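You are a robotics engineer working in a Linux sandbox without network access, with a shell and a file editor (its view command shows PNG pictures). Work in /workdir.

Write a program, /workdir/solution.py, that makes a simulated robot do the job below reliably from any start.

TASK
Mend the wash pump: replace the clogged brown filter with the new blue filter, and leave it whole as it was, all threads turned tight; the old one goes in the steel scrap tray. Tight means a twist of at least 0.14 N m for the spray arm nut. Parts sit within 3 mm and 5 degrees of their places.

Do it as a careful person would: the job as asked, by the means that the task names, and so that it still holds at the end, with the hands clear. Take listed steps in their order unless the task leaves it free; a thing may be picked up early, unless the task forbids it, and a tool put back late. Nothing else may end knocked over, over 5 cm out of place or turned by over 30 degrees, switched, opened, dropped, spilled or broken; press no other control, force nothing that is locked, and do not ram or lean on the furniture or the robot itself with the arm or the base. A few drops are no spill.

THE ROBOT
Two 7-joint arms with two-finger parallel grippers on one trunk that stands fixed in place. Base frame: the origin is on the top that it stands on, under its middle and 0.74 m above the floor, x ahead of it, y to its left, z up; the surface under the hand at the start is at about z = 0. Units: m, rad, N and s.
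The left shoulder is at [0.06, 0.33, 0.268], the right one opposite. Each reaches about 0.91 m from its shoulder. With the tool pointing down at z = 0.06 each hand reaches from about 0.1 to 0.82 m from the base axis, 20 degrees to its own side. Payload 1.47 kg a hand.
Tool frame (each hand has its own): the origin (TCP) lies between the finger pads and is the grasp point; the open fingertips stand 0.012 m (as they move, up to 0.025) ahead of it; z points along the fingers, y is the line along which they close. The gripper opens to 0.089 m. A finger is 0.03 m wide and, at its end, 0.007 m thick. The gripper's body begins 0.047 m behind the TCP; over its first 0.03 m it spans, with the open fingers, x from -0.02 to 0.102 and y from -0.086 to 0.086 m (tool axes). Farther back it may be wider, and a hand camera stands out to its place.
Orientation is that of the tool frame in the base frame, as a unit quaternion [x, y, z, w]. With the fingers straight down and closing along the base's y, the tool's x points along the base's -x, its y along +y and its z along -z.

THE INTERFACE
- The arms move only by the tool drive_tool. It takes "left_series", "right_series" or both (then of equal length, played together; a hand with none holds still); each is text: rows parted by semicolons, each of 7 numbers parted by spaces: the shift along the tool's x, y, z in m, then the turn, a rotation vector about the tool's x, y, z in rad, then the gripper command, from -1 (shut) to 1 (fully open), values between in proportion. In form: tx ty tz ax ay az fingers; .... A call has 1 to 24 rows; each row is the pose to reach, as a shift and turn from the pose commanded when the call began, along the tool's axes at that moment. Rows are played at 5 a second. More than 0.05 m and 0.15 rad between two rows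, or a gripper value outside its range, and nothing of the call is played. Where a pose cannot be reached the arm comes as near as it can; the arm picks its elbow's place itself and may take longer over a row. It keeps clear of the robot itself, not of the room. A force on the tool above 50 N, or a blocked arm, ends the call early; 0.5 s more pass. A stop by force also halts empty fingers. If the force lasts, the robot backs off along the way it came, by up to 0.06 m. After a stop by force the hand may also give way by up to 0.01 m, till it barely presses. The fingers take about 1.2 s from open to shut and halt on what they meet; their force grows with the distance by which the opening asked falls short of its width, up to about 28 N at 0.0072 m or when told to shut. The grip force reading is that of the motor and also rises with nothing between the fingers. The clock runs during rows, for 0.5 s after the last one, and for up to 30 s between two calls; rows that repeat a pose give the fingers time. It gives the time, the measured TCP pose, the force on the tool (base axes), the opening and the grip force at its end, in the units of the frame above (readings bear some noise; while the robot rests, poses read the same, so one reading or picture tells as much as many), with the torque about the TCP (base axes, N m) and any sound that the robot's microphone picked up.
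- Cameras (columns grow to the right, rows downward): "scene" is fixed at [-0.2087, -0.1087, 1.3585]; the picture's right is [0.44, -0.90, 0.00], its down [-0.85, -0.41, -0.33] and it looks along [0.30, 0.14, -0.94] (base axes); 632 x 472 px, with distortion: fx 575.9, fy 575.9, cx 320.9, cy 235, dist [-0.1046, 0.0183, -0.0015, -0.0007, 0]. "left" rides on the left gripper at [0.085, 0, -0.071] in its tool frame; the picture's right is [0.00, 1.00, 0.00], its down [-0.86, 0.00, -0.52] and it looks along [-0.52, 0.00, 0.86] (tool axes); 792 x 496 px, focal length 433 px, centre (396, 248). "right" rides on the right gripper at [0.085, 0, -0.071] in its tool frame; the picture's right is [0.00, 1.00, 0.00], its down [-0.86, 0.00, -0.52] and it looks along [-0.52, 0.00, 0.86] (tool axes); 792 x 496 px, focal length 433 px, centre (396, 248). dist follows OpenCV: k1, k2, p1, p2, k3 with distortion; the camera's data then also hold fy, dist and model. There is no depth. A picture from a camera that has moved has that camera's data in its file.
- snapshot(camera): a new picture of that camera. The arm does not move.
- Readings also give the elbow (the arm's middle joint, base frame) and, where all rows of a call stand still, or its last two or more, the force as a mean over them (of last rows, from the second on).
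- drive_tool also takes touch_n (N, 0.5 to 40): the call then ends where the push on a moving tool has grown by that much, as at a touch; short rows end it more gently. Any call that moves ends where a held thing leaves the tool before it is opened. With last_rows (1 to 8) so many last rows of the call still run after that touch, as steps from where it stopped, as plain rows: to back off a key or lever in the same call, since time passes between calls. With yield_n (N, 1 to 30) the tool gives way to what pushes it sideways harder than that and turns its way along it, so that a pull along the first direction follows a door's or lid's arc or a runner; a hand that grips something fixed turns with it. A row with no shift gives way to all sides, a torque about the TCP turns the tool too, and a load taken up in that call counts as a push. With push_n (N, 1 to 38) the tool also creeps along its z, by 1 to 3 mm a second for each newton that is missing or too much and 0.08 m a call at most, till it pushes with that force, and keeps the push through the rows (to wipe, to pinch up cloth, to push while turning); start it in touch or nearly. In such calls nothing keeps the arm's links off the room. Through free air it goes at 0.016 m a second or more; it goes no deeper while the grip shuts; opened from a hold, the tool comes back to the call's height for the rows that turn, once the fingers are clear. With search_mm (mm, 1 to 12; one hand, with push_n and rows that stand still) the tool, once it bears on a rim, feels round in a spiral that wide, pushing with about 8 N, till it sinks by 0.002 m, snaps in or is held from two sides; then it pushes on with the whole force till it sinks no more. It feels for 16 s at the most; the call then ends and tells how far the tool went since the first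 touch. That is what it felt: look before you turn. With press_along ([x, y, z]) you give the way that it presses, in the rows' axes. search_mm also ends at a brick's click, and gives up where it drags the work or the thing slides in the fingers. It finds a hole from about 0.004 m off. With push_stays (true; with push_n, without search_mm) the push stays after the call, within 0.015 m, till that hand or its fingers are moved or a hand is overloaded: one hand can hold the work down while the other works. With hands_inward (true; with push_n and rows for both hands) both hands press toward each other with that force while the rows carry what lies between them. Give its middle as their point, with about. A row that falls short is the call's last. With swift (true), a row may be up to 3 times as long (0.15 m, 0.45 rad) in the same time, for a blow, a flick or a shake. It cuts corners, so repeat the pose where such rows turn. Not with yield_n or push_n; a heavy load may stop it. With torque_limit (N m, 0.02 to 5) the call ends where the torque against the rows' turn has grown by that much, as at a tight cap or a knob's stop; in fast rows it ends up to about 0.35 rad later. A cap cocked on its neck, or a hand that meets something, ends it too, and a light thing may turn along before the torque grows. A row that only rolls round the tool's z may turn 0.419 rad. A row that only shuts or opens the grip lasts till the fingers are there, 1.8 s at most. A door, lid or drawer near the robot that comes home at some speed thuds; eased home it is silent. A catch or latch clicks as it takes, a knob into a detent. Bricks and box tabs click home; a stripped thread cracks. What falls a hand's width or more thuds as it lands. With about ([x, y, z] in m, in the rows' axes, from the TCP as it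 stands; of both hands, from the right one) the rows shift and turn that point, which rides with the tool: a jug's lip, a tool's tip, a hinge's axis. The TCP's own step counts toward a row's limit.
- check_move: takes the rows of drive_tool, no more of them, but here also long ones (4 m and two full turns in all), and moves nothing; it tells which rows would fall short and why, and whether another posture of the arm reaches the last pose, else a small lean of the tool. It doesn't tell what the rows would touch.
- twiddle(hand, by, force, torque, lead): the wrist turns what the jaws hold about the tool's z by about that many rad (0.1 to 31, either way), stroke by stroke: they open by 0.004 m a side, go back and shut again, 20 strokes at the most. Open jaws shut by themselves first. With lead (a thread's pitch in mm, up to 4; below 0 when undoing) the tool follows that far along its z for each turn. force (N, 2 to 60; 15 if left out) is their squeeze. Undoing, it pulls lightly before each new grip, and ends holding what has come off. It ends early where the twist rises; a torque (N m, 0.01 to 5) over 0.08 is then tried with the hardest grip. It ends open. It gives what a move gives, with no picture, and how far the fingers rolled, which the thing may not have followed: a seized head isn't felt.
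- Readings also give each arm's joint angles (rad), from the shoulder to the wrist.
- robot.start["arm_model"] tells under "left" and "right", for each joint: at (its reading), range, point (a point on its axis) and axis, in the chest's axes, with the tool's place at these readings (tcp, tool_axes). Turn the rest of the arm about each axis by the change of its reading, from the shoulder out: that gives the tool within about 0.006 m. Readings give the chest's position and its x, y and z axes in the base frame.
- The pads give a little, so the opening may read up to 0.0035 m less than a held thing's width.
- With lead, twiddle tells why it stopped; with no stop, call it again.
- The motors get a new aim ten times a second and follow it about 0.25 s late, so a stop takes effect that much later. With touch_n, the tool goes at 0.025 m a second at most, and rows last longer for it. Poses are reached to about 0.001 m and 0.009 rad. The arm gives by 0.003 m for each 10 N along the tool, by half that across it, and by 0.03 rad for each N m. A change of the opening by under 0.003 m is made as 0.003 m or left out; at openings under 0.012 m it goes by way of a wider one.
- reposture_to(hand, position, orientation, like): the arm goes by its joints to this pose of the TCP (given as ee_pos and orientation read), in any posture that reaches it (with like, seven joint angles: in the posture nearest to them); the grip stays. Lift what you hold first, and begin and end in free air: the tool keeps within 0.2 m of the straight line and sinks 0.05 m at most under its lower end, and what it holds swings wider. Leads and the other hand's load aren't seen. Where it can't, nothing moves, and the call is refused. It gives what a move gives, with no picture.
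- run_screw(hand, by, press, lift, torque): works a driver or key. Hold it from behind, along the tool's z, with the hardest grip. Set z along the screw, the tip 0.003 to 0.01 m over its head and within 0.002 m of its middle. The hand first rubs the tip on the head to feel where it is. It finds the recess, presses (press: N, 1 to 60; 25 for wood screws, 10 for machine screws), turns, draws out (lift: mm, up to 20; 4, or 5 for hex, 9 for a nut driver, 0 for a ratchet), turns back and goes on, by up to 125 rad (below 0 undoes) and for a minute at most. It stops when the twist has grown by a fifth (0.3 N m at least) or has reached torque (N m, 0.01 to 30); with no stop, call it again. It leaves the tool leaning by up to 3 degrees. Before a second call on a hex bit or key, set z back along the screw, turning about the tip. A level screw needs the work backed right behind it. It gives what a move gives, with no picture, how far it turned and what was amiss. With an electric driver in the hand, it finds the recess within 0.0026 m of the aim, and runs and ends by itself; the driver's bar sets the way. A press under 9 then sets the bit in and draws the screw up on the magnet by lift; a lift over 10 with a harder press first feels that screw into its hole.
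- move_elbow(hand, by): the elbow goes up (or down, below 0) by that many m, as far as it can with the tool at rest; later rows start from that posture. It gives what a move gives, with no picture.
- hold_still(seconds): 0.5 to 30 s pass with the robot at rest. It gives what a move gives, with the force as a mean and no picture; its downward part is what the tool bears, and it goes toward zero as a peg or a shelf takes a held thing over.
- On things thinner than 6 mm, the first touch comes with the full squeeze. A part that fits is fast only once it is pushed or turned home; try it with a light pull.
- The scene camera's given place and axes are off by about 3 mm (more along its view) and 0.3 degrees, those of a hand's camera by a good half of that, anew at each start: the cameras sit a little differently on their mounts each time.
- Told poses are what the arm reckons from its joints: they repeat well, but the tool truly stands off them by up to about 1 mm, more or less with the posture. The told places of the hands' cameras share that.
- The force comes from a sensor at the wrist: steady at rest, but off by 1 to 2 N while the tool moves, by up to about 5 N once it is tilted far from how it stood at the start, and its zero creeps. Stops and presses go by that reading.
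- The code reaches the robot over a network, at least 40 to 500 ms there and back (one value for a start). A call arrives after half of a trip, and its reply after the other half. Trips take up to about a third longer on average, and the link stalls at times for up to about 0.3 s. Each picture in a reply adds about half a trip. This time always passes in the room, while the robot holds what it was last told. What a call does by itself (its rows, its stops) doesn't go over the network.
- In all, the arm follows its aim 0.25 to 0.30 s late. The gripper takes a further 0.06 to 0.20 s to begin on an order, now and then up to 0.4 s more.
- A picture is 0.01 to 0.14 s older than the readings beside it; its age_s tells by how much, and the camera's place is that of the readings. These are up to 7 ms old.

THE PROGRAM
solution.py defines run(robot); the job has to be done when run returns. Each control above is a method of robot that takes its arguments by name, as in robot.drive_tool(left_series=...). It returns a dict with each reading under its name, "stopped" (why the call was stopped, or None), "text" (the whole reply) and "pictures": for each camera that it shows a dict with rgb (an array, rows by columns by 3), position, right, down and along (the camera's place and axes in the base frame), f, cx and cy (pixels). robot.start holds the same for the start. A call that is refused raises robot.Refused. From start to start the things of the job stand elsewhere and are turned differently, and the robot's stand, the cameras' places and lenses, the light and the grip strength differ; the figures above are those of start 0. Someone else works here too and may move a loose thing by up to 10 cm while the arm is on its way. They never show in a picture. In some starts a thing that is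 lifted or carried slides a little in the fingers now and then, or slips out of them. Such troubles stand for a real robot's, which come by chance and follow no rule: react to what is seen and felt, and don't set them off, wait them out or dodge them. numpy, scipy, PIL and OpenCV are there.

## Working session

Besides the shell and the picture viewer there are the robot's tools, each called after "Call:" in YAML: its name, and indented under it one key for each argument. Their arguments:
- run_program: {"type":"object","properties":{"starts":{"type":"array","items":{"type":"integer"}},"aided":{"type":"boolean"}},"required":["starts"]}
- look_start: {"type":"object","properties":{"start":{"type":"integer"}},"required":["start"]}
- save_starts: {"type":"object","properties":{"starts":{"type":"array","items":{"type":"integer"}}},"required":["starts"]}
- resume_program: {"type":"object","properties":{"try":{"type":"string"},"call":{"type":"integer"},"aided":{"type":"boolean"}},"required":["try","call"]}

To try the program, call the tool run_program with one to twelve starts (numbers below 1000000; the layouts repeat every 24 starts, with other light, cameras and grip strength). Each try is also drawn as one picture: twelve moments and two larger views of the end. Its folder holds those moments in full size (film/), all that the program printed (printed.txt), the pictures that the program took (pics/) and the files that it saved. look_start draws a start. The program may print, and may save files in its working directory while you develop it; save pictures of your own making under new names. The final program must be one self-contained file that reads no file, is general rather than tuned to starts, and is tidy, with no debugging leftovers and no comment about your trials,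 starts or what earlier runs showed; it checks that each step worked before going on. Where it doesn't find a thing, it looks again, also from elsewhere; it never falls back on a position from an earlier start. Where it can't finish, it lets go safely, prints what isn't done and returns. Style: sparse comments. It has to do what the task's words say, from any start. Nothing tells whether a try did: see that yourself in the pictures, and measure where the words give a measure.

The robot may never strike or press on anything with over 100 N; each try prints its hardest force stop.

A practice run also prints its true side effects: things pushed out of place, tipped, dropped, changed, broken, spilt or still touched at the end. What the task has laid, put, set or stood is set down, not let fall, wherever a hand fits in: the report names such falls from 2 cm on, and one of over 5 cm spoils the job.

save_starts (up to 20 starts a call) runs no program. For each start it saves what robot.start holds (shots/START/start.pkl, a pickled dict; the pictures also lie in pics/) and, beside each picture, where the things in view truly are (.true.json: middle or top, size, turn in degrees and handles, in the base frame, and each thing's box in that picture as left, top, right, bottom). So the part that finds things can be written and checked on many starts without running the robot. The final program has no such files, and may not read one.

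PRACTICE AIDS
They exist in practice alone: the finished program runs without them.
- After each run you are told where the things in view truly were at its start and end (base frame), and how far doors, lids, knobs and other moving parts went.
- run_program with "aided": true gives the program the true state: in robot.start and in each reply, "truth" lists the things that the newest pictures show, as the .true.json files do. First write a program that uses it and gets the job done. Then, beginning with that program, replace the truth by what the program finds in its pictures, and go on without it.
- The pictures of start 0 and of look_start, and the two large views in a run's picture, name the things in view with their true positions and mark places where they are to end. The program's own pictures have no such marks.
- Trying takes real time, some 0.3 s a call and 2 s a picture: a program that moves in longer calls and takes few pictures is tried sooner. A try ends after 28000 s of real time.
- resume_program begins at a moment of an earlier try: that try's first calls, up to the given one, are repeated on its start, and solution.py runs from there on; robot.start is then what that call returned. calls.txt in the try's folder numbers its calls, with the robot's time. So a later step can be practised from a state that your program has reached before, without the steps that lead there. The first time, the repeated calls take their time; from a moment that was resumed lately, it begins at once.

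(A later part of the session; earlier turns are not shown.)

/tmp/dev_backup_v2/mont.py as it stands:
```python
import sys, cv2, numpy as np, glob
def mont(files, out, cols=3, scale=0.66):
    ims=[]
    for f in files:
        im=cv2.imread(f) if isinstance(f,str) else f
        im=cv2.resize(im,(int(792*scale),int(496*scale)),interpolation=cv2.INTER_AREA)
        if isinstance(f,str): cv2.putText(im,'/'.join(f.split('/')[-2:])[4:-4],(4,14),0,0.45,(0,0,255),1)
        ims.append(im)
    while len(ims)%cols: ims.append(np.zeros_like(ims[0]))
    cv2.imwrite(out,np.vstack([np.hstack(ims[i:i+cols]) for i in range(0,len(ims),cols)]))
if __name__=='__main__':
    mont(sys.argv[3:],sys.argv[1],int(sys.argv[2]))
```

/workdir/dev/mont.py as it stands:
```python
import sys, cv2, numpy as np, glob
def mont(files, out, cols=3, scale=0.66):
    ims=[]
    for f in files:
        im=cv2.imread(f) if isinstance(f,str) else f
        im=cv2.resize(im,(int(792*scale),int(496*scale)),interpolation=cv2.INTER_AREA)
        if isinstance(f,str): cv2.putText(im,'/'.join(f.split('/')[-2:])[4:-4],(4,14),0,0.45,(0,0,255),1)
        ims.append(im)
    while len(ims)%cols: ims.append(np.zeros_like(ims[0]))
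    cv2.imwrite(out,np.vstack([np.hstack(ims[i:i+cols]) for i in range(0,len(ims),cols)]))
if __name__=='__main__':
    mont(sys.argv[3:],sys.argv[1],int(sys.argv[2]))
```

Call:
run_program:
  starts: [158,159,160,161,162,163,164,165,166,167,168,169]

```text
start 158: the program ran to its end; ended at 554 s after 339 calls; force stops 0; side effects: none; picture: runs/038_start158/film.png
truly, at the start (base frame, m): blue filter middle [0.247, 0.406, 0.015], turned -23.0 degrees; white spray arm middle [0.17, 0.15, 0.087], turned -90.0 degrees; spray arm nut middle [0.17, 0.15, 0.11], turned -90.0 degrees; clogged brown filter middle [0.17, 0.15, 0.061], turned -90.0 degrees; pump scrap top [0.2, -0.16, 0.004], turned -90.0 degrees; leaflet middle [0.459, 0.042, 0.133], turned -83.0 degrees; wash pump middle [0.17, 0.141, 0.057], turned -90.0 degrees; steel scrap tray middle [0.2, -0.16, 0.011], turned -90.0 degrees
truly, at the end (base frame, m): blue filter middle [0.171, 0.149, 0.061], turned -104.0 degrees; white spray arm middle [0.17, 0.149, 0.087], turned -90.0 degrees; spray arm nut middle [0.17, 0.15, 0.11], turned -77.0 degrees; clogged brown filter middle [0.201, -0.161, 0.019], turned -105.0 degrees; pump scrap top [0.2, -0.16, 0.004], turned -90.0 degrees; wash pump middle [0.17, 0.141, 0.057], turned -90.0 degrees; leaflet middle [0.459, 0.042, 0.133], turned -83.0 degrees; steel scrap tray middle [0.2, -0.16, 0.011], turned -90.0 degrees
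The pump has its new filter, the nut is tight and the old filter is in the tray.

start 159: the program ran to its end; ended at 477 s after 331 calls; force stops 0; side effects: none; picture: runs/038_start159/film.png
truly, at the start (base frame, m): blue filter middle [0.225, 0.438, 0.015], turned 66.0 degrees; white spray arm middle [0.17, 0.15, 0.087], turned -90.0 degrees; spray arm nut middle [0.17, 0.15, 0.11], turned -90.0 degrees; clogged brown filter middle [0.17, 0.15, 0.061], turned -90.0 degrees; pump scrap top [0.2, -0.16, 0.004], turned -90.0 degrees; leaflet middle [0.478, 0.136, 0.133], turned -80.0 degrees; wash pump middle [0.17, 0.141, 0.057], turned -90.0 degrees; steel scrap tray middle [0.2, -0.16, 0.011], turned -90.0 degrees
truly, at the end (base frame, m): blue filter middle [0.171, 0.152, 0.061], turned -26.0 degrees; white spray arm middle [0.171, 0.151, 0.087], turned -90.0 degrees; spray arm nut middle [0.171, 0.152, 0.11], turned -77.0 degrees; clogged brown filter middle [0.201, -0.161, 0.019], turned -106.0 degrees; pump scrap top [0.2, -0.16, 0.004], turned -90.0 degrees; wash pump middle [0.171, 0.143, 0.057], turned -90.0 degrees; leaflet middle [0.478, 0.136, 0.133], turned -80.0 degrees; steel scrap tray middle [0.2, -0.16, 0.011], turned -90.0 degrees
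The pump has its new filter, the nut is tight and the old filter is in the tray.

start 160: the program ran to its end; ended at 553 s after 352 calls; force stops 0; side effects: none; picture: runs/038_start160/film.png
truly, at the start (base frame, m): blue filter middle [0.223, 0.521, 0.015], turned -130.0 degrees; white spray arm middle [0.17, 0.15, 0.087], turned -90.0 degrees; spray arm nut middle [0.17, 0.15, 0.11], turned -90.0 degrees; clogged brown filter middle [0.17, 0.15, 0.061], turned -90.0 degrees; leaflet middle [0.424, 0.029, 0.133], turned -93.0 degrees; wash pump middle [0.17, 0.141, 0.057], turned -90.0 degrees; steel scrap tray middle [0.2, -0.16, 0.011], turned -90.0 degrees
truly, at the end (base frame, m): blue filter middle [0.169, 0.15, 0.061], turned 129.0 degrees; white spray arm middle [0.169, 0.15, 0.087], turned -90.0 degrees; spray arm nut middle [0.17, 0.15, 0.11], turned -68.0 degrees; clogged brown filter middle [0.2, -0.161, 0.019], turned -106.0 degrees; wash pump middle [0.17, 0.142, 0.057], turned -90.0 degrees; leaflet middle [0.424, 0.029, 0.133], turned -93.0 degrees; steel scrap tray middle [0.2, -0.16, 0.011], turned -90.0 degrees
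Trying again: the spray arm slipped out of the fingers.
The pump has its new filter, the nut is tight and the old filter is in the tray.

start 161: the program ran to its end; ended at 529 s after 342 calls; force stops 0; side effects: none; picture: runs/038_start161/film.png
truly, at the start (base frame, m): blue filter middle [0.279, 0.425, 0.015], turned -139.0 degrees; white spray arm middle [0.17, 0.15, 0.087], turned -90.0 degrees; spray arm nut middle [0.17, 0.15, 0.11], turned -90.0 degrees; clogged brown filter middle [0.17, 0.15, 0.061], turned -90.0 degrees; pump scrap top [0.2, -0.16, 0.004], turned -90.0 degrees; leaflet middle [0.525, 0.273, 0.133], turned -83.0 degrees; wash pump middle [0.17, 0.141, 0.057], turned -90.0 degrees; steel scrap tray middle [0.2, -0.16, 0.011], turned -90.0 degrees
truly, at the end (base frame, m): blue filter middle [0.171, 0.15, 0.061], turned 154.0 degrees; white spray arm middle [0.171, 0.15, 0.087], turned -90.0 degrees; spray arm nut middle [0.17, 0.15, 0.11], turned -32.0 degrees; clogged brown filter middle [0.201, -0.161, 0.019], turned -105.0 degrees; pump scrap top [0.2, -0.16, 0.004], turned -90.0 degrees; wash pump middle [0.17, 0.142, 0.057], turned -90.0 degrees; steel scrap tray middle [0.2, -0.16, 0.011], turned -90.0 degrees; leaflet middle [0.525, 0.273, 0.133], turned -83.0 degrees
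The pump has its new filter, the nut is tight and the old filter is in the tray.

start 162: the program ran to its end; ended at 624 s after 348 calls; force stops 0; side effects: none; picture: runs/038_start162/film.png
truly, at the start (base frame, m): blue filter middle [0.3, 0.419, 0.015], turned 8.0 degrees; white spray arm middle [0.17, 0.15, 0.087], turned -90.0 degrees; spray arm nut middle [0.17, 0.15, 0.11], turned -90.0 degrees; clogged brown filter middle [0.17, 0.15, 0.061], turned -90.0 degrees; pump scrap top [0.2, -0.16, 0.004], turned -90.0 degrees; leaflet middle [0.45, 0.06, 0.133], turned -96.0 degrees; wash pump middle [0.17, 0.141, 0.057], turned -90.0 degrees; steel scrap tray middle [0.2, -0.16, 0.011], turned -90.0 degrees
truly, at the end (base frame, m): blue filter middle [0.171, 0.15, 0.061], turned -72.0 degrees; white spray arm middle [0.17, 0.149, 0.087], turned -90.0 degrees; spray arm nut middle [0.17, 0.15, 0.11], turned -78.0 degrees; clogged brown filter middle [0.2, -0.161, 0.019], turned -108.0 degrees; pump scrap top [0.2, -0.16, 0.004], turned -90.0 degrees; wash pump middle [0.17, 0.141, 0.057], turned -90.0 degrees; leaflet middle [0.45, 0.06, 0.133], turned -96.0 degrees; steel scrap tray middle [0.2, -0.16, 0.011], turned -90.0 degrees
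The pump has its new filter, the nut is tight and the old filter is in the tray.

start 163: the program ran to its end; ended at 432 s after 324 calls; force stops 0; side effects: none; picture: runs/038_start163/film.png
truly, at the start (base frame, m): white spray arm middle [0.17, 0.15, 0.087], turned -90.0 degrees; spray arm nut middle [0.17, 0.15, 0.11], turned -90.0 degrees; clogged brown filter middle [0.17, 0.15, 0.061], turned -90.0 degrees; pump scrap top [0.2, -0.16, 0.004], turned -90.0 degrees; leaflet middle [0.534, 0.093, 0.133], turned -87.0 degrees; wash pump middle [0.17, 0.141, 0.057], turned -90.0 degrees; steel scrap tray middle [0.2, -0.16, 0.011], turned -90.0 degrees
truly, at the end (base frame, m): blue filter middle [0.17, 0.15, 0.061], turned 132.0 degrees; white spray arm middle [0.17, 0.149, 0.087], turned -90.0 degrees; spray arm nut middle [0.17, 0.15, 0.11], turned -66.0 degrees; clogged brown filter middle [0.201, -0.161, 0.019], turned -108.0 degrees; pump scrap top [0.2, -0.16, 0.004], turned -90.0 degrees; wash pump middle [0.17, 0.142, 0.057], turned -90.0 degrees; leaflet middle [0.534, 0.093, 0.133], turned -87.0 degrees; steel scrap tray middle [0.2, -0.16, 0.011], turned -90.0 degrees
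The pump has its new filter, the nut is tight and the old filter is in the tray.

start 164: the program ran to its end; ended at 474 s after 342 calls; force stops 0; side effects: none; picture: runs/038_start164/film.png
truly, at the start (base frame, m): blue filter middle [0.163, 0.484, 0.015], turned 123.0 degrees; white spray arm middle [0.17, 0.15, 0.087], turned -90.0 degrees; spray arm nut middle [0.17, 0.15, 0.11], turned -90.0 degrees; clogged brown filter middle [0.17, 0.15, 0.061], turned -90.0 degrees; pump scrap top [0.2, -0.16, 0.004], turned -90.0 degrees; leaflet middle [0.447, 0.041, 0.133], turned -93.0 degrees; wash pump middle [0.17, 0.141, 0.057], turned -90.0 degrees; steel scrap tray middle [0.2, -0.16, 0.011], turned -90.0 degrees
truly, at the end (base frame, m): blue filter middle [0.169, 0.15, 0.061], turned 7.0 degrees; white spray arm middle [0.169, 0.149, 0.087], turned -90.0 degrees; spray arm nut middle [0.17, 0.15, 0.11], turned -80.0 degrees; clogged brown filter middle [0.199, -0.16, 0.019], turned -108.0 degrees; pump scrap top [0.2, -0.16, 0.004], turned -90.0 degrees; wash pump middle [0.17, 0.141, 0.057], turned -90.0 degrees; leaflet middle [0.447, 0.041, 0.133], turned -93.0 degrees; steel scrap tray middle [0.2, -0.16, 0.011], turned -90.0 degrees
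The pump has its new filter, the nut is tight and the old filter is in the tray.

start 165: the program ran to its end; ended at 579 s after 372 calls; force stops 0; side effects: none; picture: runs/038_start165/film.png
truly, at the start (base frame, m): blue filter middle [0.294, 0.394, 0.015], turned 69.0 degrees; white spray arm middle [0.17, 0.15, 0.087], turned -90.0 degrees; spray arm nut middle [0.17, 0.15, 0.11], turned -90.0 degrees; clogged brown filter middle [0.17, 0.15, 0.061], turned -90.0 degrees; pump scrap top [0.2, -0.16, 0.004], turned -90.0 degrees; leaflet middle [0.52, 0.093, 0.133], turned -86.0 degrees; wash pump middle [0.17, 0.141, 0.057], turned -90.0 degrees; steel scrap tray middle [0.2, -0.16, 0.011], turned -90.0 degrees
truly, at the end (base frame, m): blue filter middle [0.17, 0.15, 0.061], turned -5.0 degrees; white spray arm middle [0.17, 0.149, 0.087], turned -90.0 degrees; spray arm nut middle [0.17, 0.15, 0.11], turned -83.0 degrees; clogged brown filter middle [0.201, -0.161, 0.019], turned -106.0 degrees; pump scrap top [0.2, -0.16, 0.004], turned -90.0 degrees; wash pump middle [0.17, 0.141, 0.057], turned -90.0 degrees; leaflet middle [0.52, 0.093, 0.133], turned -86.0 degrees; steel scrap tray middle [0.2, -0.16, 0.011], turned -90.0 degrees
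Trying again: the spray arm slipped out of the fingers.
The pump has its new filter, the nut is tight and the old filter is in the tray.

start 166: the program ran to its end; ended at 474 s after 319 calls; force stops 0; side effects: none; picture: runs/038_start166/film.png
truly, at the start (base frame, m): blue filter middle [0.181, 0.473, 0.015], turned -147.0 degrees; white spray arm middle [0.17, 0.15, 0.087], turned -90.0 degrees; spray arm nut middle [0.17, 0.15, 0.11], turned -90.0 degrees; clogged brown filter middle [0.17, 0.15, 0.061], turned -90.0 degrees; leaflet middle [0.436, 0.254, 0.133], turned -77.0 degrees; wash pump middle [0.17, 0.141, 0.057], turned -90.0 degrees; steel scrap tray middle [0.2, -0.16, 0.011], turned -90.0 degrees
truly, at the end (base frame, m): blue filter middle [0.171, 0.15, 0.061], turned 105.0 degrees; white spray arm middle [0.17, 0.149, 0.087], turned -90.0 degrees; spray arm nut middle [0.17, 0.15, 0.11], turned -83.0 degrees; clogged brown filter middle [0.2, -0.161, 0.019], turned -105.0 degrees; wash pump middle [0.17, 0.142, 0.057], turned -90.0 degrees; leaflet middle [0.436, 0.254, 0.133], turned -77.0 degrees; steel scrap tray middle [0.2, -0.16, 0.011], turned -90.0 degrees
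The pump has its new filter, the nut is tight and the old filter is in the tray.

start 167: the program ran to its end; ended at 504 s after 346 calls; force stops 0; side effects: none; picture: runs/038_start167/film.png
truly, at the start (base frame, m): blue filter middle [0.295, 0.428, 0.015], turned -53.0 degrees; white spray arm middle [0.17, 0.15, 0.087], turned -90.0 degrees; spray arm nut middle [0.17, 0.15, 0.11], turned -90.0 degrees; clogged brown filter middle [0.17, 0.15, 0.061], turned -90.0 degrees; pump scrap top [0.2, -0.16, 0.004], turned -90.0 degrees; leaflet middle [0.523, 0.196, 0.133], turned -96.0 degrees
truly, at the end (base frame, m): blue filter middle [0.171, 0.15, 0.061], turned -134.0 degrees; white spray arm middle [0.171, 0.15, 0.087], turned -90.0 degrees; spray arm nut middle [0.171, 0.151, 0.11], turned -81.0 degrees; clogged brown filter middle [0.2, -0.161, 0.019], turned -106.0 degrees; pump scrap top [0.2, -0.16, 0.004], turned -90.0 degrees; wash pump middle [0.17, 0.143, 0.057], turned -90.0 degrees; leaflet middle [0.523, 0.196, 0.133], turned -96.0 degrees; steel scrap tray middle [0.2, -0.16, 0.011], turned -90.0 degrees
The pump has its new filter, the nut is tight and the old filter is in the tray.

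start 168: the program ran to its end; ended at 603 s after 343 calls; force stops 0; side effects: none; picture: runs/038_start168/film.png
truly, at the start (base frame, m): blue filter middle [0.314, 0.475, 0.015], turned 3.0 degrees; white spray arm middle [0.17, 0.15, 0.087], turned -90.0 degrees; spray arm nut middle [0.17, 0.15, 0.11], turned -90.0 degrees; clogged brown filter middle [0.17, 0.15, 0.061], turned -90.0 degrees; pump scrap top [0.2, -0.16, 0.004], turned -90.0 degrees; leaflet middle [0.488, 0.163, 0.133], turned -91.0 degrees; wash pump middle [0.17, 0.141, 0.057], turned -90.0 degrees; steel scrap tray middle [0.2, -0.16, 0.011], turned -90.0 degrees
truly, at the end (base frame, m): blue filter middle [0.17, 0.15, 0.061], turned -86.0 degrees; white spray arm middle [0.17, 0.15, 0.087], turned -90.0 degrees; spray arm nut middle [0.17, 0.15, 0.11], turned -92.0 degrees; clogged brown filter middle [0.201, -0.162, 0.019], turned -105.0 degrees; pump scrap top [0.2, -0.16, 0.004], turned -90.0 degrees; wash pump middle [0.17, 0.142, 0.057], turned -90.0 degrees; leaflet middle [0.488, 0.163, 0.133], turned -91.0 degrees; steel scrap tray middle [0.2, -0.16, 0.011], turned -90.0 degrees
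The pump has its new filter, the nut is tight and the old filter is in the tray.

start 169: the program ran to its end; ended at 476 s after 328 calls; force stops 0; side effects: none; picture: runs/038_start169/film.png
truly, at the start (base frame, m): blue filter middle [0.143, 0.475, 0.015], turned 95.0 degrees; white spray arm middle [0.17, 0.15, 0.087], turned -90.0 degrees; spray arm nut middle [0.17, 0.15, 0.11], turned -90.0 degrees; clogged brown filter middle [0.17, 0.15, 0.061], turned -90.0 degrees; pump scrap top [0.2, -0.16, 0.004], turned -90.0 degrees; leaflet middle [0.475, 0.137, 0.133], turned -90.0 degrees; wash pump middle [0.17, 0.141, 0.057], turned -90.0 degrees; steel scrap tray middle [0.2, -0.16, 0.011], turned -90.0 degrees
truly, at the end (base frame, m): blue filter middle [0.171, 0.15, 0.061], turned -23.0 degrees; white spray arm middle [0.17, 0.15, 0.087], turned -90.0 degrees; spray arm nut middle [0.17, 0.15, 0.11], turned -86.0 degrees; clogged brown filter middle [0.199, -0.161, 0.019], turned -106.0 degrees; pump scrap top [0.2, -0.16, 0.004], turned -90.0 degrees; wash pump middle [0.17, 0.142, 0.057], turned -90.0 degrees; leaflet middle [0.475, 0.137, 0.133], turned -90.0 degrees; steel scrap tray middle [0.2, -0.16, 0.011], turned -90.0 degrees
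The pump has its new filter, the nut is tight and the old filter is in the tray.
```

```bash
cd /workdir/dev; f=""; for d in ../runs/038_start*; do f="$f $(ls $d/pics/*_left.png | tail -1)"; done; python mont.py /tmp/me.png 3 $f; echo $f
```

```text
../runs/038_start158/pics/383_left.png ../runs/038_start159/pics/372_left.png ../runs/038_start160/pics/396_left.png ../runs/038_start161/pics/385_left.png ../runs/038_start162/pics/396_left.png ../runs/038_start163/pics/363_left.png ../runs/038_start164/pics/383_left.png ../runs/038_start165/pics/417_left.png ../runs/038_start166/pics/361_left.png ../runs/038_start167/pics/388_left.png ../runs/038_start168/pics/388_left.png ../runs/038_start169/pics/371_left.png
```

View /tmp/me.png

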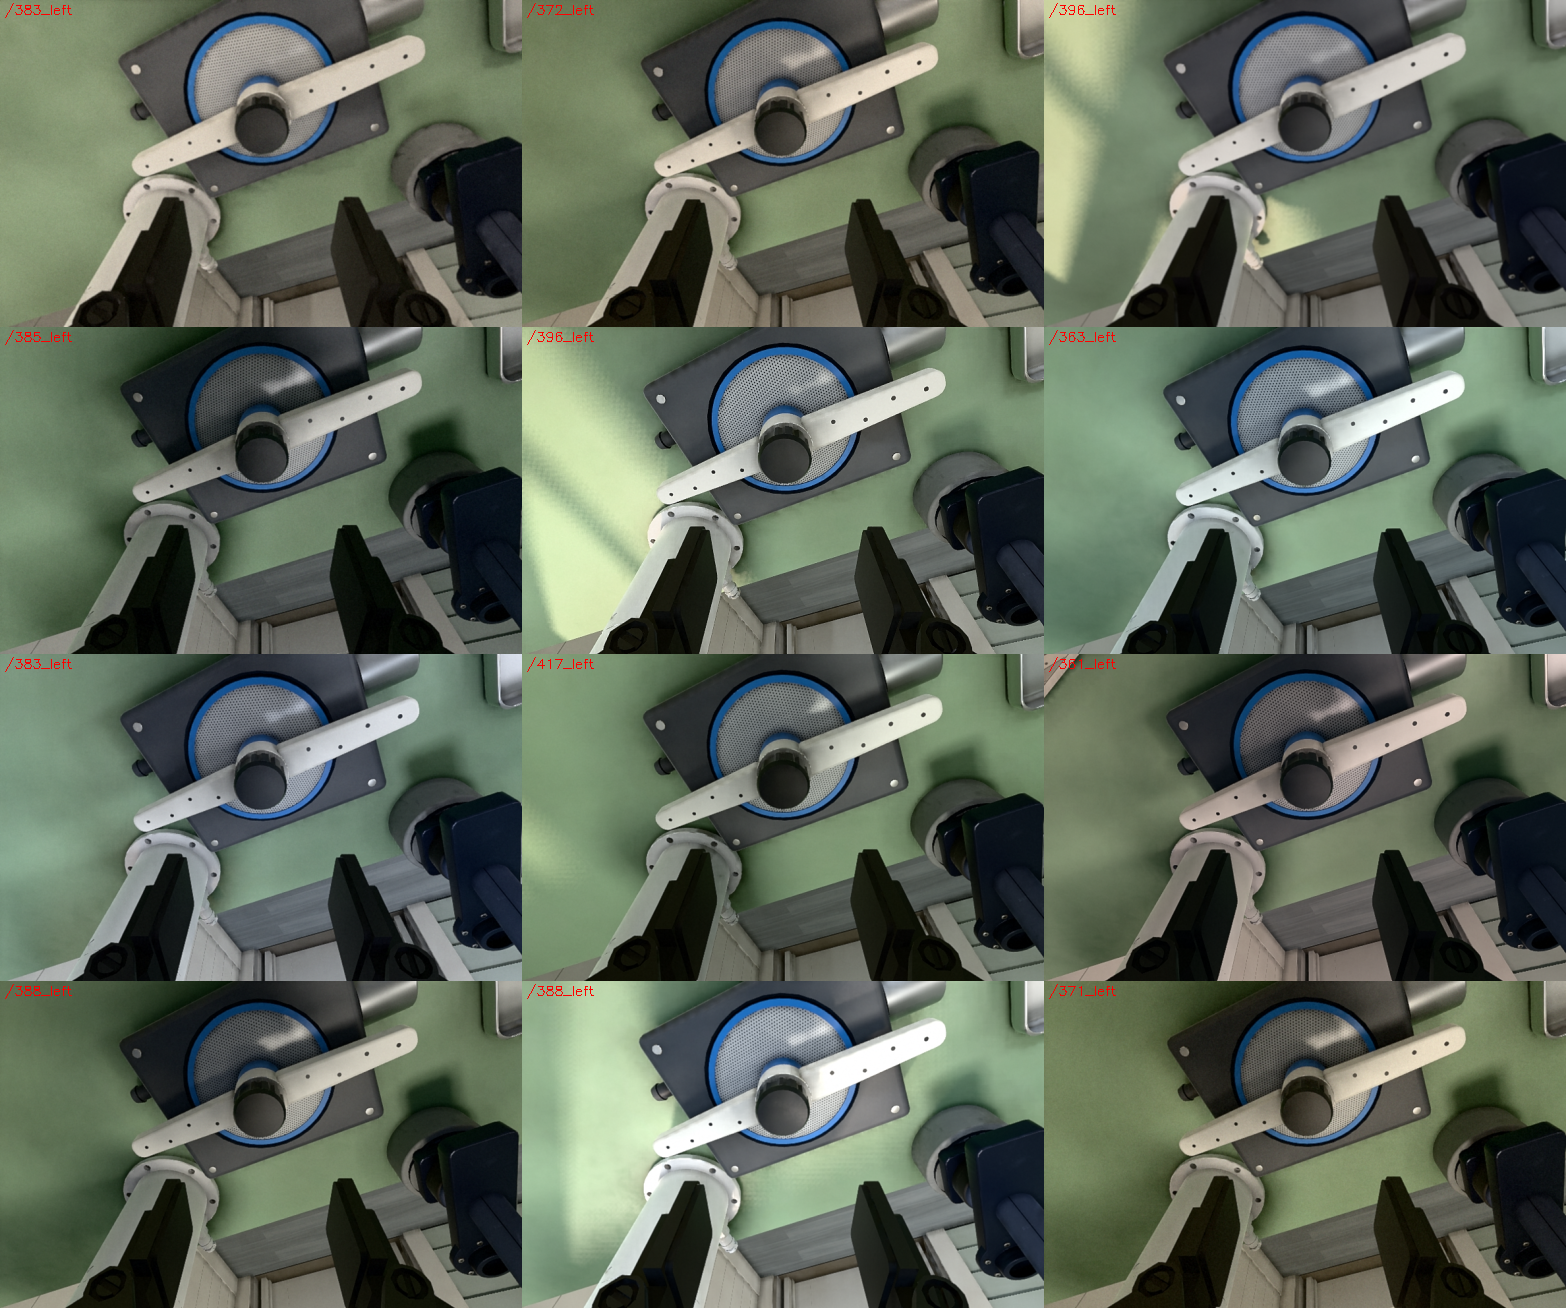

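View /workdir/runs/038_start165/film.png

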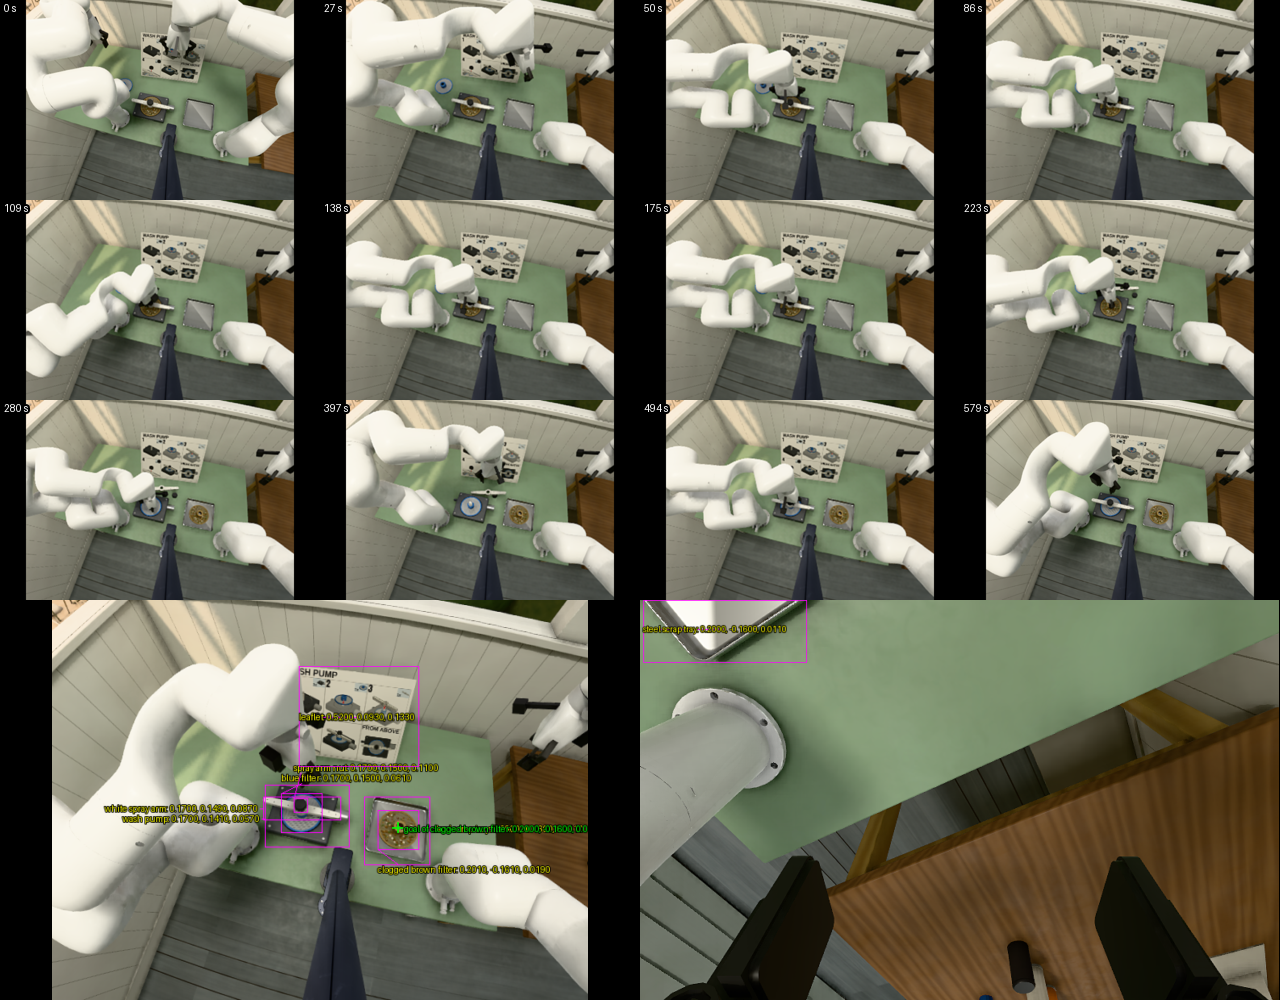

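Call:
run_program:
  starts: [170,171,172,173,174,175,176,177,178,179,180,181]

```text
start 170: the program ran to its end; ended at 543 s after 324 calls; force stops 0; side effects: none; picture: runs/039_start170/film.png
truly, at the start (base frame, m): blue filter middle [0.324, 0.421, 0.015], turned 3.0 degrees; white spray arm middle [0.17, 0.15, 0.087], turned -90.0 degrees; spray arm nut middle [0.17, 0.15, 0.11], turned -90.0 degrees; clogged brown filter middle [0.17, 0.15, 0.061], turned -90.0 degrees; pump scrap top [0.2, -0.16, 0.004], turned -90.0 degrees; leaflet middle [0.497, 0.098, 0.133], turned -100.0 degrees; wash pump middle [0.17, 0.141, 0.057], turned -90.0 degrees; steel scrap tray middle [0.2, -0.16, 0.011], turned -90.0 degrees
truly, at the end (base frame, m): blue filter middle [0.169, 0.15, 0.061], turned -74.0 degrees; white spray arm middle [0.17, 0.149, 0.087], turned -90.0 degrees; spray arm nut middle [0.17, 0.15, 0.11], turned -94.0 degrees; clogged brown filter middle [0.2, -0.162, 0.019], turned -105.0 degrees; pump scrap top [0.2, -0.16, 0.004], turned -90.0 degrees; wash pump middle [0.17, 0.141, 0.057], turned -90.0 degrees; leaflet middle [0.497, 0.098, 0.133], turned -100.0 degrees; steel scrap tray middle [0.2, -0.16, 0.011], turned -90.0 degrees
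The pump has its new filter, the nut is tight and the old filter is in the tray.

start 171: the program ran to its end; ended at 557 s after 334 calls; force stops 0; side effects: none; picture: runs/039_start171/film.png
truly, at the start (base frame, m): blue filter middle [0.218, 0.409, 0.015], turned 82.0 degrees; white spray arm middle [0.17, 0.15, 0.087], turned -90.0 degrees; spray arm nut middle [0.17, 0.15, 0.11], turned -90.0 degrees; clogged brown filter middle [0.17, 0.15, 0.061], turned -90.0 degrees; pump scrap top [0.2, -0.16, 0.004], turned -90.0 degrees; leaflet middle [0.464, 0.213, 0.133], turned -86.0 degrees; wash pump middle [0.17, 0.141, 0.057], turned -90.0 degrees; steel scrap tray middle [0.2, -0.16, 0.011], turned -90.0 degrees
truly, at the end (base frame, m): blue filter middle [0.17, 0.149, 0.061], turned -4.0 degrees; white spray arm middle [0.17, 0.149, 0.087], turned -90.0 degrees; spray arm nut middle [0.17, 0.15, 0.11], turned -86.0 degrees; clogged brown filter middle [0.201, -0.161, 0.019], turned -106.0 degrees; pump scrap top [0.2, -0.16, 0.004], turned -90.0 degrees; wash pump middle [0.17, 0.141, 0.057], turned -90.0 degrees; leaflet middle [0.464, 0.213, 0.133], turned -86.0 degrees; steel scrap tray middle [0.2, -0.16, 0.011], turned -90.0 degrees
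The pump has its new filter, the nut is tight and the old filter is in the tray.

start 172: the program ran to its end; ended at 481 s after 315 calls; force stops 0; side effects: none; picture: runs/039_start172/film.png
truly, at the start (base frame, m): blue filter middle [0.151, 0.542, 0.015], turned 107.0 degrees; white spray arm middle [0.17, 0.15, 0.087], turned -90.0 degrees; spray arm nut middle [0.17, 0.15, 0.11], turned -90.0 degrees; clogged brown filter middle [0.17, 0.15, 0.061], turned -90.0 degrees; pump scrap top [0.2, -0.16, 0.004], turned -90.0 degrees; leaflet middle [0.475, 0.251, 0.133], turned -73.0 degrees; wash pump middle [0.17, 0.141, 0.057], turned -90.0 degrees; steel scrap tray middle [0.2, -0.16, 0.011], turned -90.0 degrees
truly, at the end (base frame, m): blue filter middle [0.171, 0.151, 0.061], turned -17.0 degrees; white spray arm middle [0.171, 0.15, 0.087], turned -90.0 degrees; spray arm nut middle [0.17, 0.15, 0.11], turned -81.0 degrees; clogged brown filter middle [0.201, -0.161, 0.019], turned -106.0 degrees; pump scrap top [0.2, -0.16, 0.004], turned -90.0 degrees; wash pump middle [0.17, 0.142, 0.057], turned -90.0 degrees; leaflet middle [0.475, 0.251, 0.133], turned -73.0 degrees; steel scrap tray middle [0.2, -0.16, 0.011], turned -90.0 degrees
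The pump has its new filter, the nut is tight and the old filter is in the tray.

start 173: the program ran to its end; ended at 632 s after 364 calls; force stops 0; side effects: none; picture: runs/039_start173/film.png
truly, at the start (base frame, m): blue filter middle [0.226, 0.411, 0.015], turned -23.0 degrees; white spray arm middle [0.17, 0.15, 0.087], turned -90.0 degrees; spray arm nut middle [0.17, 0.15, 0.11], turned -90.0 degrees; clogged brown filter middle [0.17, 0.15, 0.061], turned -90.0 degrees; pump scrap top [0.2, -0.16, 0.004], turned -90.0 degrees; leaflet middle [0.517, 0.105, 0.133], turned -85.0 degrees; wash pump middle [0.17, 0.141, 0.057], turned -90.0 degrees; steel scrap tray middle [0.2, -0.16, 0.011], turned -90.0 degrees
truly, at the end (base frame, m): blue filter middle [0.17, 0.149, 0.061], turned -99.0 degrees; white spray arm middle [0.169, 0.149, 0.087], turned -90.0 degrees; spray arm nut middle [0.17, 0.15, 0.11], turned -87.0 degrees; clogged brown filter middle [0.2, -0.161, 0.019], turned -106.0 degrees; pump scrap top [0.2, -0.16, 0.004], turned -90.0 degrees; wash pump middle [0.17, 0.141, 0.057], turned -90.0 degrees; leaflet middle [0.517, 0.105, 0.133], turned -85.0 degrees; steel scrap tray middle [0.2, -0.16, 0.011], turned -90.0 degrees
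Trying again: the blue filter slipped out of the fingers.
The pump has its new filter, the nut is tight and the old filter is in the tray.

start 174: the program ran to its end; ended at 473 s after 331 calls; force stops 0; side effects: none; picture: runs/039_start174/film.png
truly, at the start (base frame, m): blue filter middle [0.231, 0.382, 0.015], turned -83.0 degrees; white spray arm middle [0.17, 0.15, 0.087], turned -90.0 degrees; spray arm nut middle [0.17, 0.15, 0.11], turned -90.0 degrees; clogged brown filter middle [0.17, 0.15, 0.061], turned -90.0 degrees; pump scrap top [0.2, -0.16, 0.004], turned -90.0 degrees; leaflet middle [0.475, 0.121, 0.133], turned -102.0 degrees; wash pump middle [0.17, 0.141, 0.057], turned -90.0 degrees
truly, at the end (base frame, m): blue filter middle [0.17, 0.149, 0.061], turned -159.0 degrees; white spray arm middle [0.169, 0.15, 0.087], turned -90.0 degrees; spray arm nut middle [0.17, 0.15, 0.11], turned -79.0 degrees; clogged brown filter middle [0.2, -0.161, 0.019], turned -106.0 degrees; pump scrap top [0.2, -0.16, 0.004], turned -90.0 degrees; wash pump middle [0.17, 0.141, 0.057], turned -90.0 degrees; leaflet middle [0.475, 0.121, 0.133], turned -102.0 degrees; steel scrap tray middle [0.2, -0.16, 0.011], turned -90.0 degrees
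The pump has its new filter, the nut is tight and the old filter is in the tray.

start 175: the program ran to its end; ended at 463 s after 324 calls; force stops 0; side effects: none; picture: runs/039_start175/film.png
truly, at the start (base frame, m): blue filter middle [0.279, 0.452, 0.015], turned 147.0 degrees; white spray arm middle [0.17, 0.15, 0.087], turned -90.0 degrees; spray arm nut middle [0.17, 0.15, 0.11], turned -90.0 degrees; clogged brown filter middle [0.17, 0.15, 0.061], turned -90.0 degrees; pump scrap top [0.2, -0.16, 0.004], turned -90.0 degrees; leaflet middle [0.512, 0.044, 0.133], turned -101.0 degrees; wash pump middle [0.17, 0.141, 0.057], turned -90.0 degrees; steel scrap tray middle [0.2, -0.16, 0.011], turned -90.0 degrees
truly, at the end (base frame, m): blue filter middle [0.169, 0.15, 0.061], turned 56.0 degrees; white spray arm middle [0.169, 0.149, 0.087], turned -90.0 degrees; spray arm nut middle [0.17, 0.15, 0.11], turned -54.0 degrees; clogged brown filter middle [0.201, -0.161, 0.019], turned -106.0 degrees; pump scrap top [0.2, -0.16, 0.004], turned -90.0 degrees; wash pump middle [0.17, 0.141, 0.057], turned -90.0 degrees; leaflet middle [0.512, 0.044, 0.133], turned -101.0 degrees; steel scrap tray middle [0.2, -0.16, 0.011], turned -90.0 degrees
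The pump has its new filter, the nut is tight and the old filter is in the tray.

start 176: the program ran to its end; ended at 549 s after 331 calls; force stops 0; side effects: none; picture: runs/039_start176/film.png
truly, at the start (base frame, m): blue filter middle [0.213, 0.396, 0.015], turned 138.0 degrees; white spray arm middle [0.17, 0.15, 0.087], turned -90.0 degrees; spray arm nut middle [0.17, 0.15, 0.11], turned -90.0 degrees; clogged brown filter middle [0.17, 0.15, 0.061], turned -90.0 degrees; pump scrap top [0.2, -0.16, 0.004], turned -90.0 degrees; leaflet middle [0.474, 0.016, 0.133], turned -84.0 degrees; wash pump middle [0.17, 0.141, 0.057], turned -90.0 degrees; steel scrap tray middle [0.2, -0.16, 0.011], turned -90.0 degrees
truly, at the end (base frame, m): blue filter middle [0.17, 0.149, 0.061], turned 53.0 degrees; white spray arm middle [0.17, 0.149, 0.087], turned -90.0 degrees; spray arm nut middle [0.17, 0.15, 0.11], turned -78.0 degrees; clogged brown filter middle [0.2, -0.161, 0.019], turned -105.0 degrees; pump scrap top [0.2, -0.16, 0.004], turned -90.0 degrees; wash pump middle [0.17, 0.141, 0.057], turned -90.0 degrees; leaflet middle [0.474, 0.016, 0.133], turned -84.0 degrees; steel scrap tray middle [0.2, -0.16, 0.011], turned -90.0 degrees
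The pump has its new filter, the nut is tight and the old filter is in the tray.

start 177: the program ran to its end; ended at 444 s after 322 calls; force stops 0; side effects: none; picture: runs/039_start177/film.png
truly, at the start (base frame, m): blue filter middle [0.178, 0.498, 0.015], turned -57.0 degrees; white spray arm middle [0.17, 0.15, 0.087], turned -90.0 degrees; spray arm nut middle [0.17, 0.15, 0.11], turned -90.0 degrees; clogged brown filter middle [0.17, 0.15, 0.061], turned -90.0 degrees; pump scrap top [0.2, -0.16, 0.004], turned -90.0 degrees; leaflet middle [0.47, 0.153, 0.133], turned -80.0 degrees; wash pump middle [0.17, 0.141, 0.057], turned -90.0 degrees; steel scrap tray middle [0.2, -0.16, 0.011], turned -90.0 degrees
truly, at the end (base frame, m): blue filter middle [0.17, 0.149, 0.061], turned -169.0 degrees; white spray arm middle [0.17, 0.15, 0.087], turned -90.0 degrees; spray arm nut middle [0.17, 0.15, 0.11], turned -67.0 degrees; clogged brown filter middle [0.2, -0.161, 0.019], turned -106.0 degrees; pump scrap top [0.2, -0.16, 0.004], turned -90.0 degrees; wash pump middle [0.17, 0.142, 0.057], turned -90.0 degrees; leaflet middle [0.47, 0.153, 0.133], turned -80.0 degrees; steel scrap tray middle [0.2, -0.16, 0.011], turned -90.0 degrees
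The pump has its new filter, the nut is tight and the old filter is in the tray.

start 178: the program ran to its end; ended at 523 s after 317 calls; force stops 0; side effects: none; picture: runs/039_start178/film.png
truly, at the start (base frame, m): blue filter middle [0.072, 0.5, 0.015], turned 124.0 degrees; white spray arm middle [0.17, 0.15, 0.087], turned -90.0 degrees; spray arm nut middle [0.17, 0.15, 0.11], turned -90.0 degrees; clogged brown filter middle [0.17, 0.15, 0.061], turned -90.0 degrees; pump scrap top [0.2, -0.16, 0.004], turned -90.0 degrees; leaflet middle [0.49, 0.133, 0.133], turned -94.0 degrees; wash pump middle [0.17, 0.141, 0.057], turned -90.0 degrees; steel scrap tray middle [0.2, -0.16, 0.011], turned -90.0 degrees
truly, at the end (base frame, m): blue filter middle [0.17, 0.149, 0.061], turned -21.0 degrees; white spray arm middle [0.17, 0.149, 0.087], turned -90.0 degrees; spray arm nut middle [0.17, 0.15, 0.11], turned -81.0 degrees; clogged brown filter middle [0.201, -0.161, 0.019], turned -105.0 degrees; pump scrap top [0.2, -0.16, 0.004], turned -90.0 degrees; wash pump middle [0.17, 0.141, 0.057], turned -90.0 degrees; leaflet middle [0.49, 0.133, 0.133], turned -94.0 degrees; steel scrap tray middle [0.2, -0.16, 0.011], turned -90.0 degrees
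The pump has its new filter, the nut is tight and the old filter is in the tray.

start 179: the program ran to its end; ended at 442 s after 331 calls; force stops 0; side effects: none; picture: runs/039_start179/film.png
truly, at the start (base frame, m): blue filter middle [0.271, 0.491, 0.015], turned 14.0 degrees; white spray arm middle [0.17, 0.15, 0.087], turned -90.0 degrees; spray arm nut middle [0.17, 0.15, 0.11], turned -90.0 degrees; clogged brown filter middle [0.17, 0.15, 0.061], turned -90.0 degrees; pump scrap top [0.2, -0.16, 0.004], turned -90.0 degrees; leaflet middle [0.492, 0.066, 0.133], turned -80.0 degrees; wash pump middle [0.17, 0.141, 0.057], turned -90.0 degrees
truly, at the end (base frame, m): blue filter middle [0.17, 0.149, 0.061], turned -82.0 degrees; white spray arm middle [0.17, 0.149, 0.087], turned -90.0 degrees; spray arm nut middle [0.17, 0.15, 0.11], turned -87.0 degrees; clogged brown filter middle [0.2, -0.161, 0.019], turned -105.0 degrees; pump scrap top [0.2, -0.16, 0.004], turned -90.0 degrees; wash pump middle [0.17, 0.141, 0.057], turned -90.0 degrees; leaflet middle [0.492, 0.066, 0.133], turned -80.0 degrees; steel scrap tray middle [0.2, -0.16, 0.011], turned -90.0 degrees
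The pump has its new filter, the nut is tight and the old filter is in the tray.

start 180: the program ran to its end; ended at 484 s after 331 calls; force stops 0; side effects: none; picture: runs/039_start180/film.png
truly, at the start (base frame, m): blue filter middle [0.216, 0.391, 0.015], turned 18.0 degrees; white spray arm middle [0.17, 0.15, 0.087], turned -90.0 degrees; spray arm nut middle [0.17, 0.15, 0.11], turned -90.0 degrees; clogged brown filter middle [0.17, 0.15, 0.061], turned -90.0 degrees; pump scrap top [0.2, -0.16, 0.004], turned -90.0 degrees; leaflet middle [0.509, 0.074, 0.133], turned -91.0 degrees
truly, at the end (base frame, m): blue filter middle [0.17, 0.149, 0.061], turned -69.0 degrees; white spray arm middle [0.17, 0.149, 0.087], turned -91.0 degrees; spray arm nut middle [0.17, 0.15, 0.11], turned -81.0 degrees; clogged brown filter middle [0.2, -0.16, 0.019], turned -113.0 degrees; pump scrap top [0.2, -0.16, 0.004], turned -90.0 degrees; wash pump middle [0.17, 0.141, 0.057], turned -90.0 degrees; leaflet middle [0.509, 0.074, 0.133], turned -91.0 degrees; steel scrap tray middle [0.2, -0.16, 0.011], turned -90.0 degrees
The pump has its new filter, the nut is tight and the old filter is in the tray.

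start 181: the program ran to its end; ended at 493 s after 322 calls; force stops 0; side effects: none; picture: runs/039_start181/film.png
truly, at the start (base frame, m): blue filter middle [0.318, 0.453, 0.015], turned 163.0 degrees; white spray arm middle [0.17, 0.15, 0.087], turned -90.0 degrees; spray arm nut middle [0.17, 0.15, 0.11], turned -90.0 degrees; clogged brown filter middle [0.17, 0.15, 0.061], turned -90.0 degrees; leaflet middle [0.541, 0.148, 0.133], turned -93.0 degrees; wash pump middle [0.17, 0.141, 0.057], turned -90.0 degrees
truly, at the end (base frame, m): blue filter middle [0.171, 0.149, 0.061], turned 79.0 degrees; white spray arm middle [0.17, 0.149, 0.087], turned -90.0 degrees; spray arm nut middle [0.17, 0.15, 0.11], turned -47.0 degrees; clogged brown filter middle [0.2, -0.161, 0.019], turned -105.0 degrees; pump scrap top [0.2, -0.16, 0.004], turned -90.0 degrees; wash pump middle [0.17, 0.141, 0.057], turned -90.0 degrees; leaflet middle [0.541, 0.148, 0.133], turned -93.0 degrees; steel scrap tray middle [0.2, -0.16, 0.011], turned -90.0 degrees
The pump has its new filter, the nut is tight and the old filter is in the tray.
```

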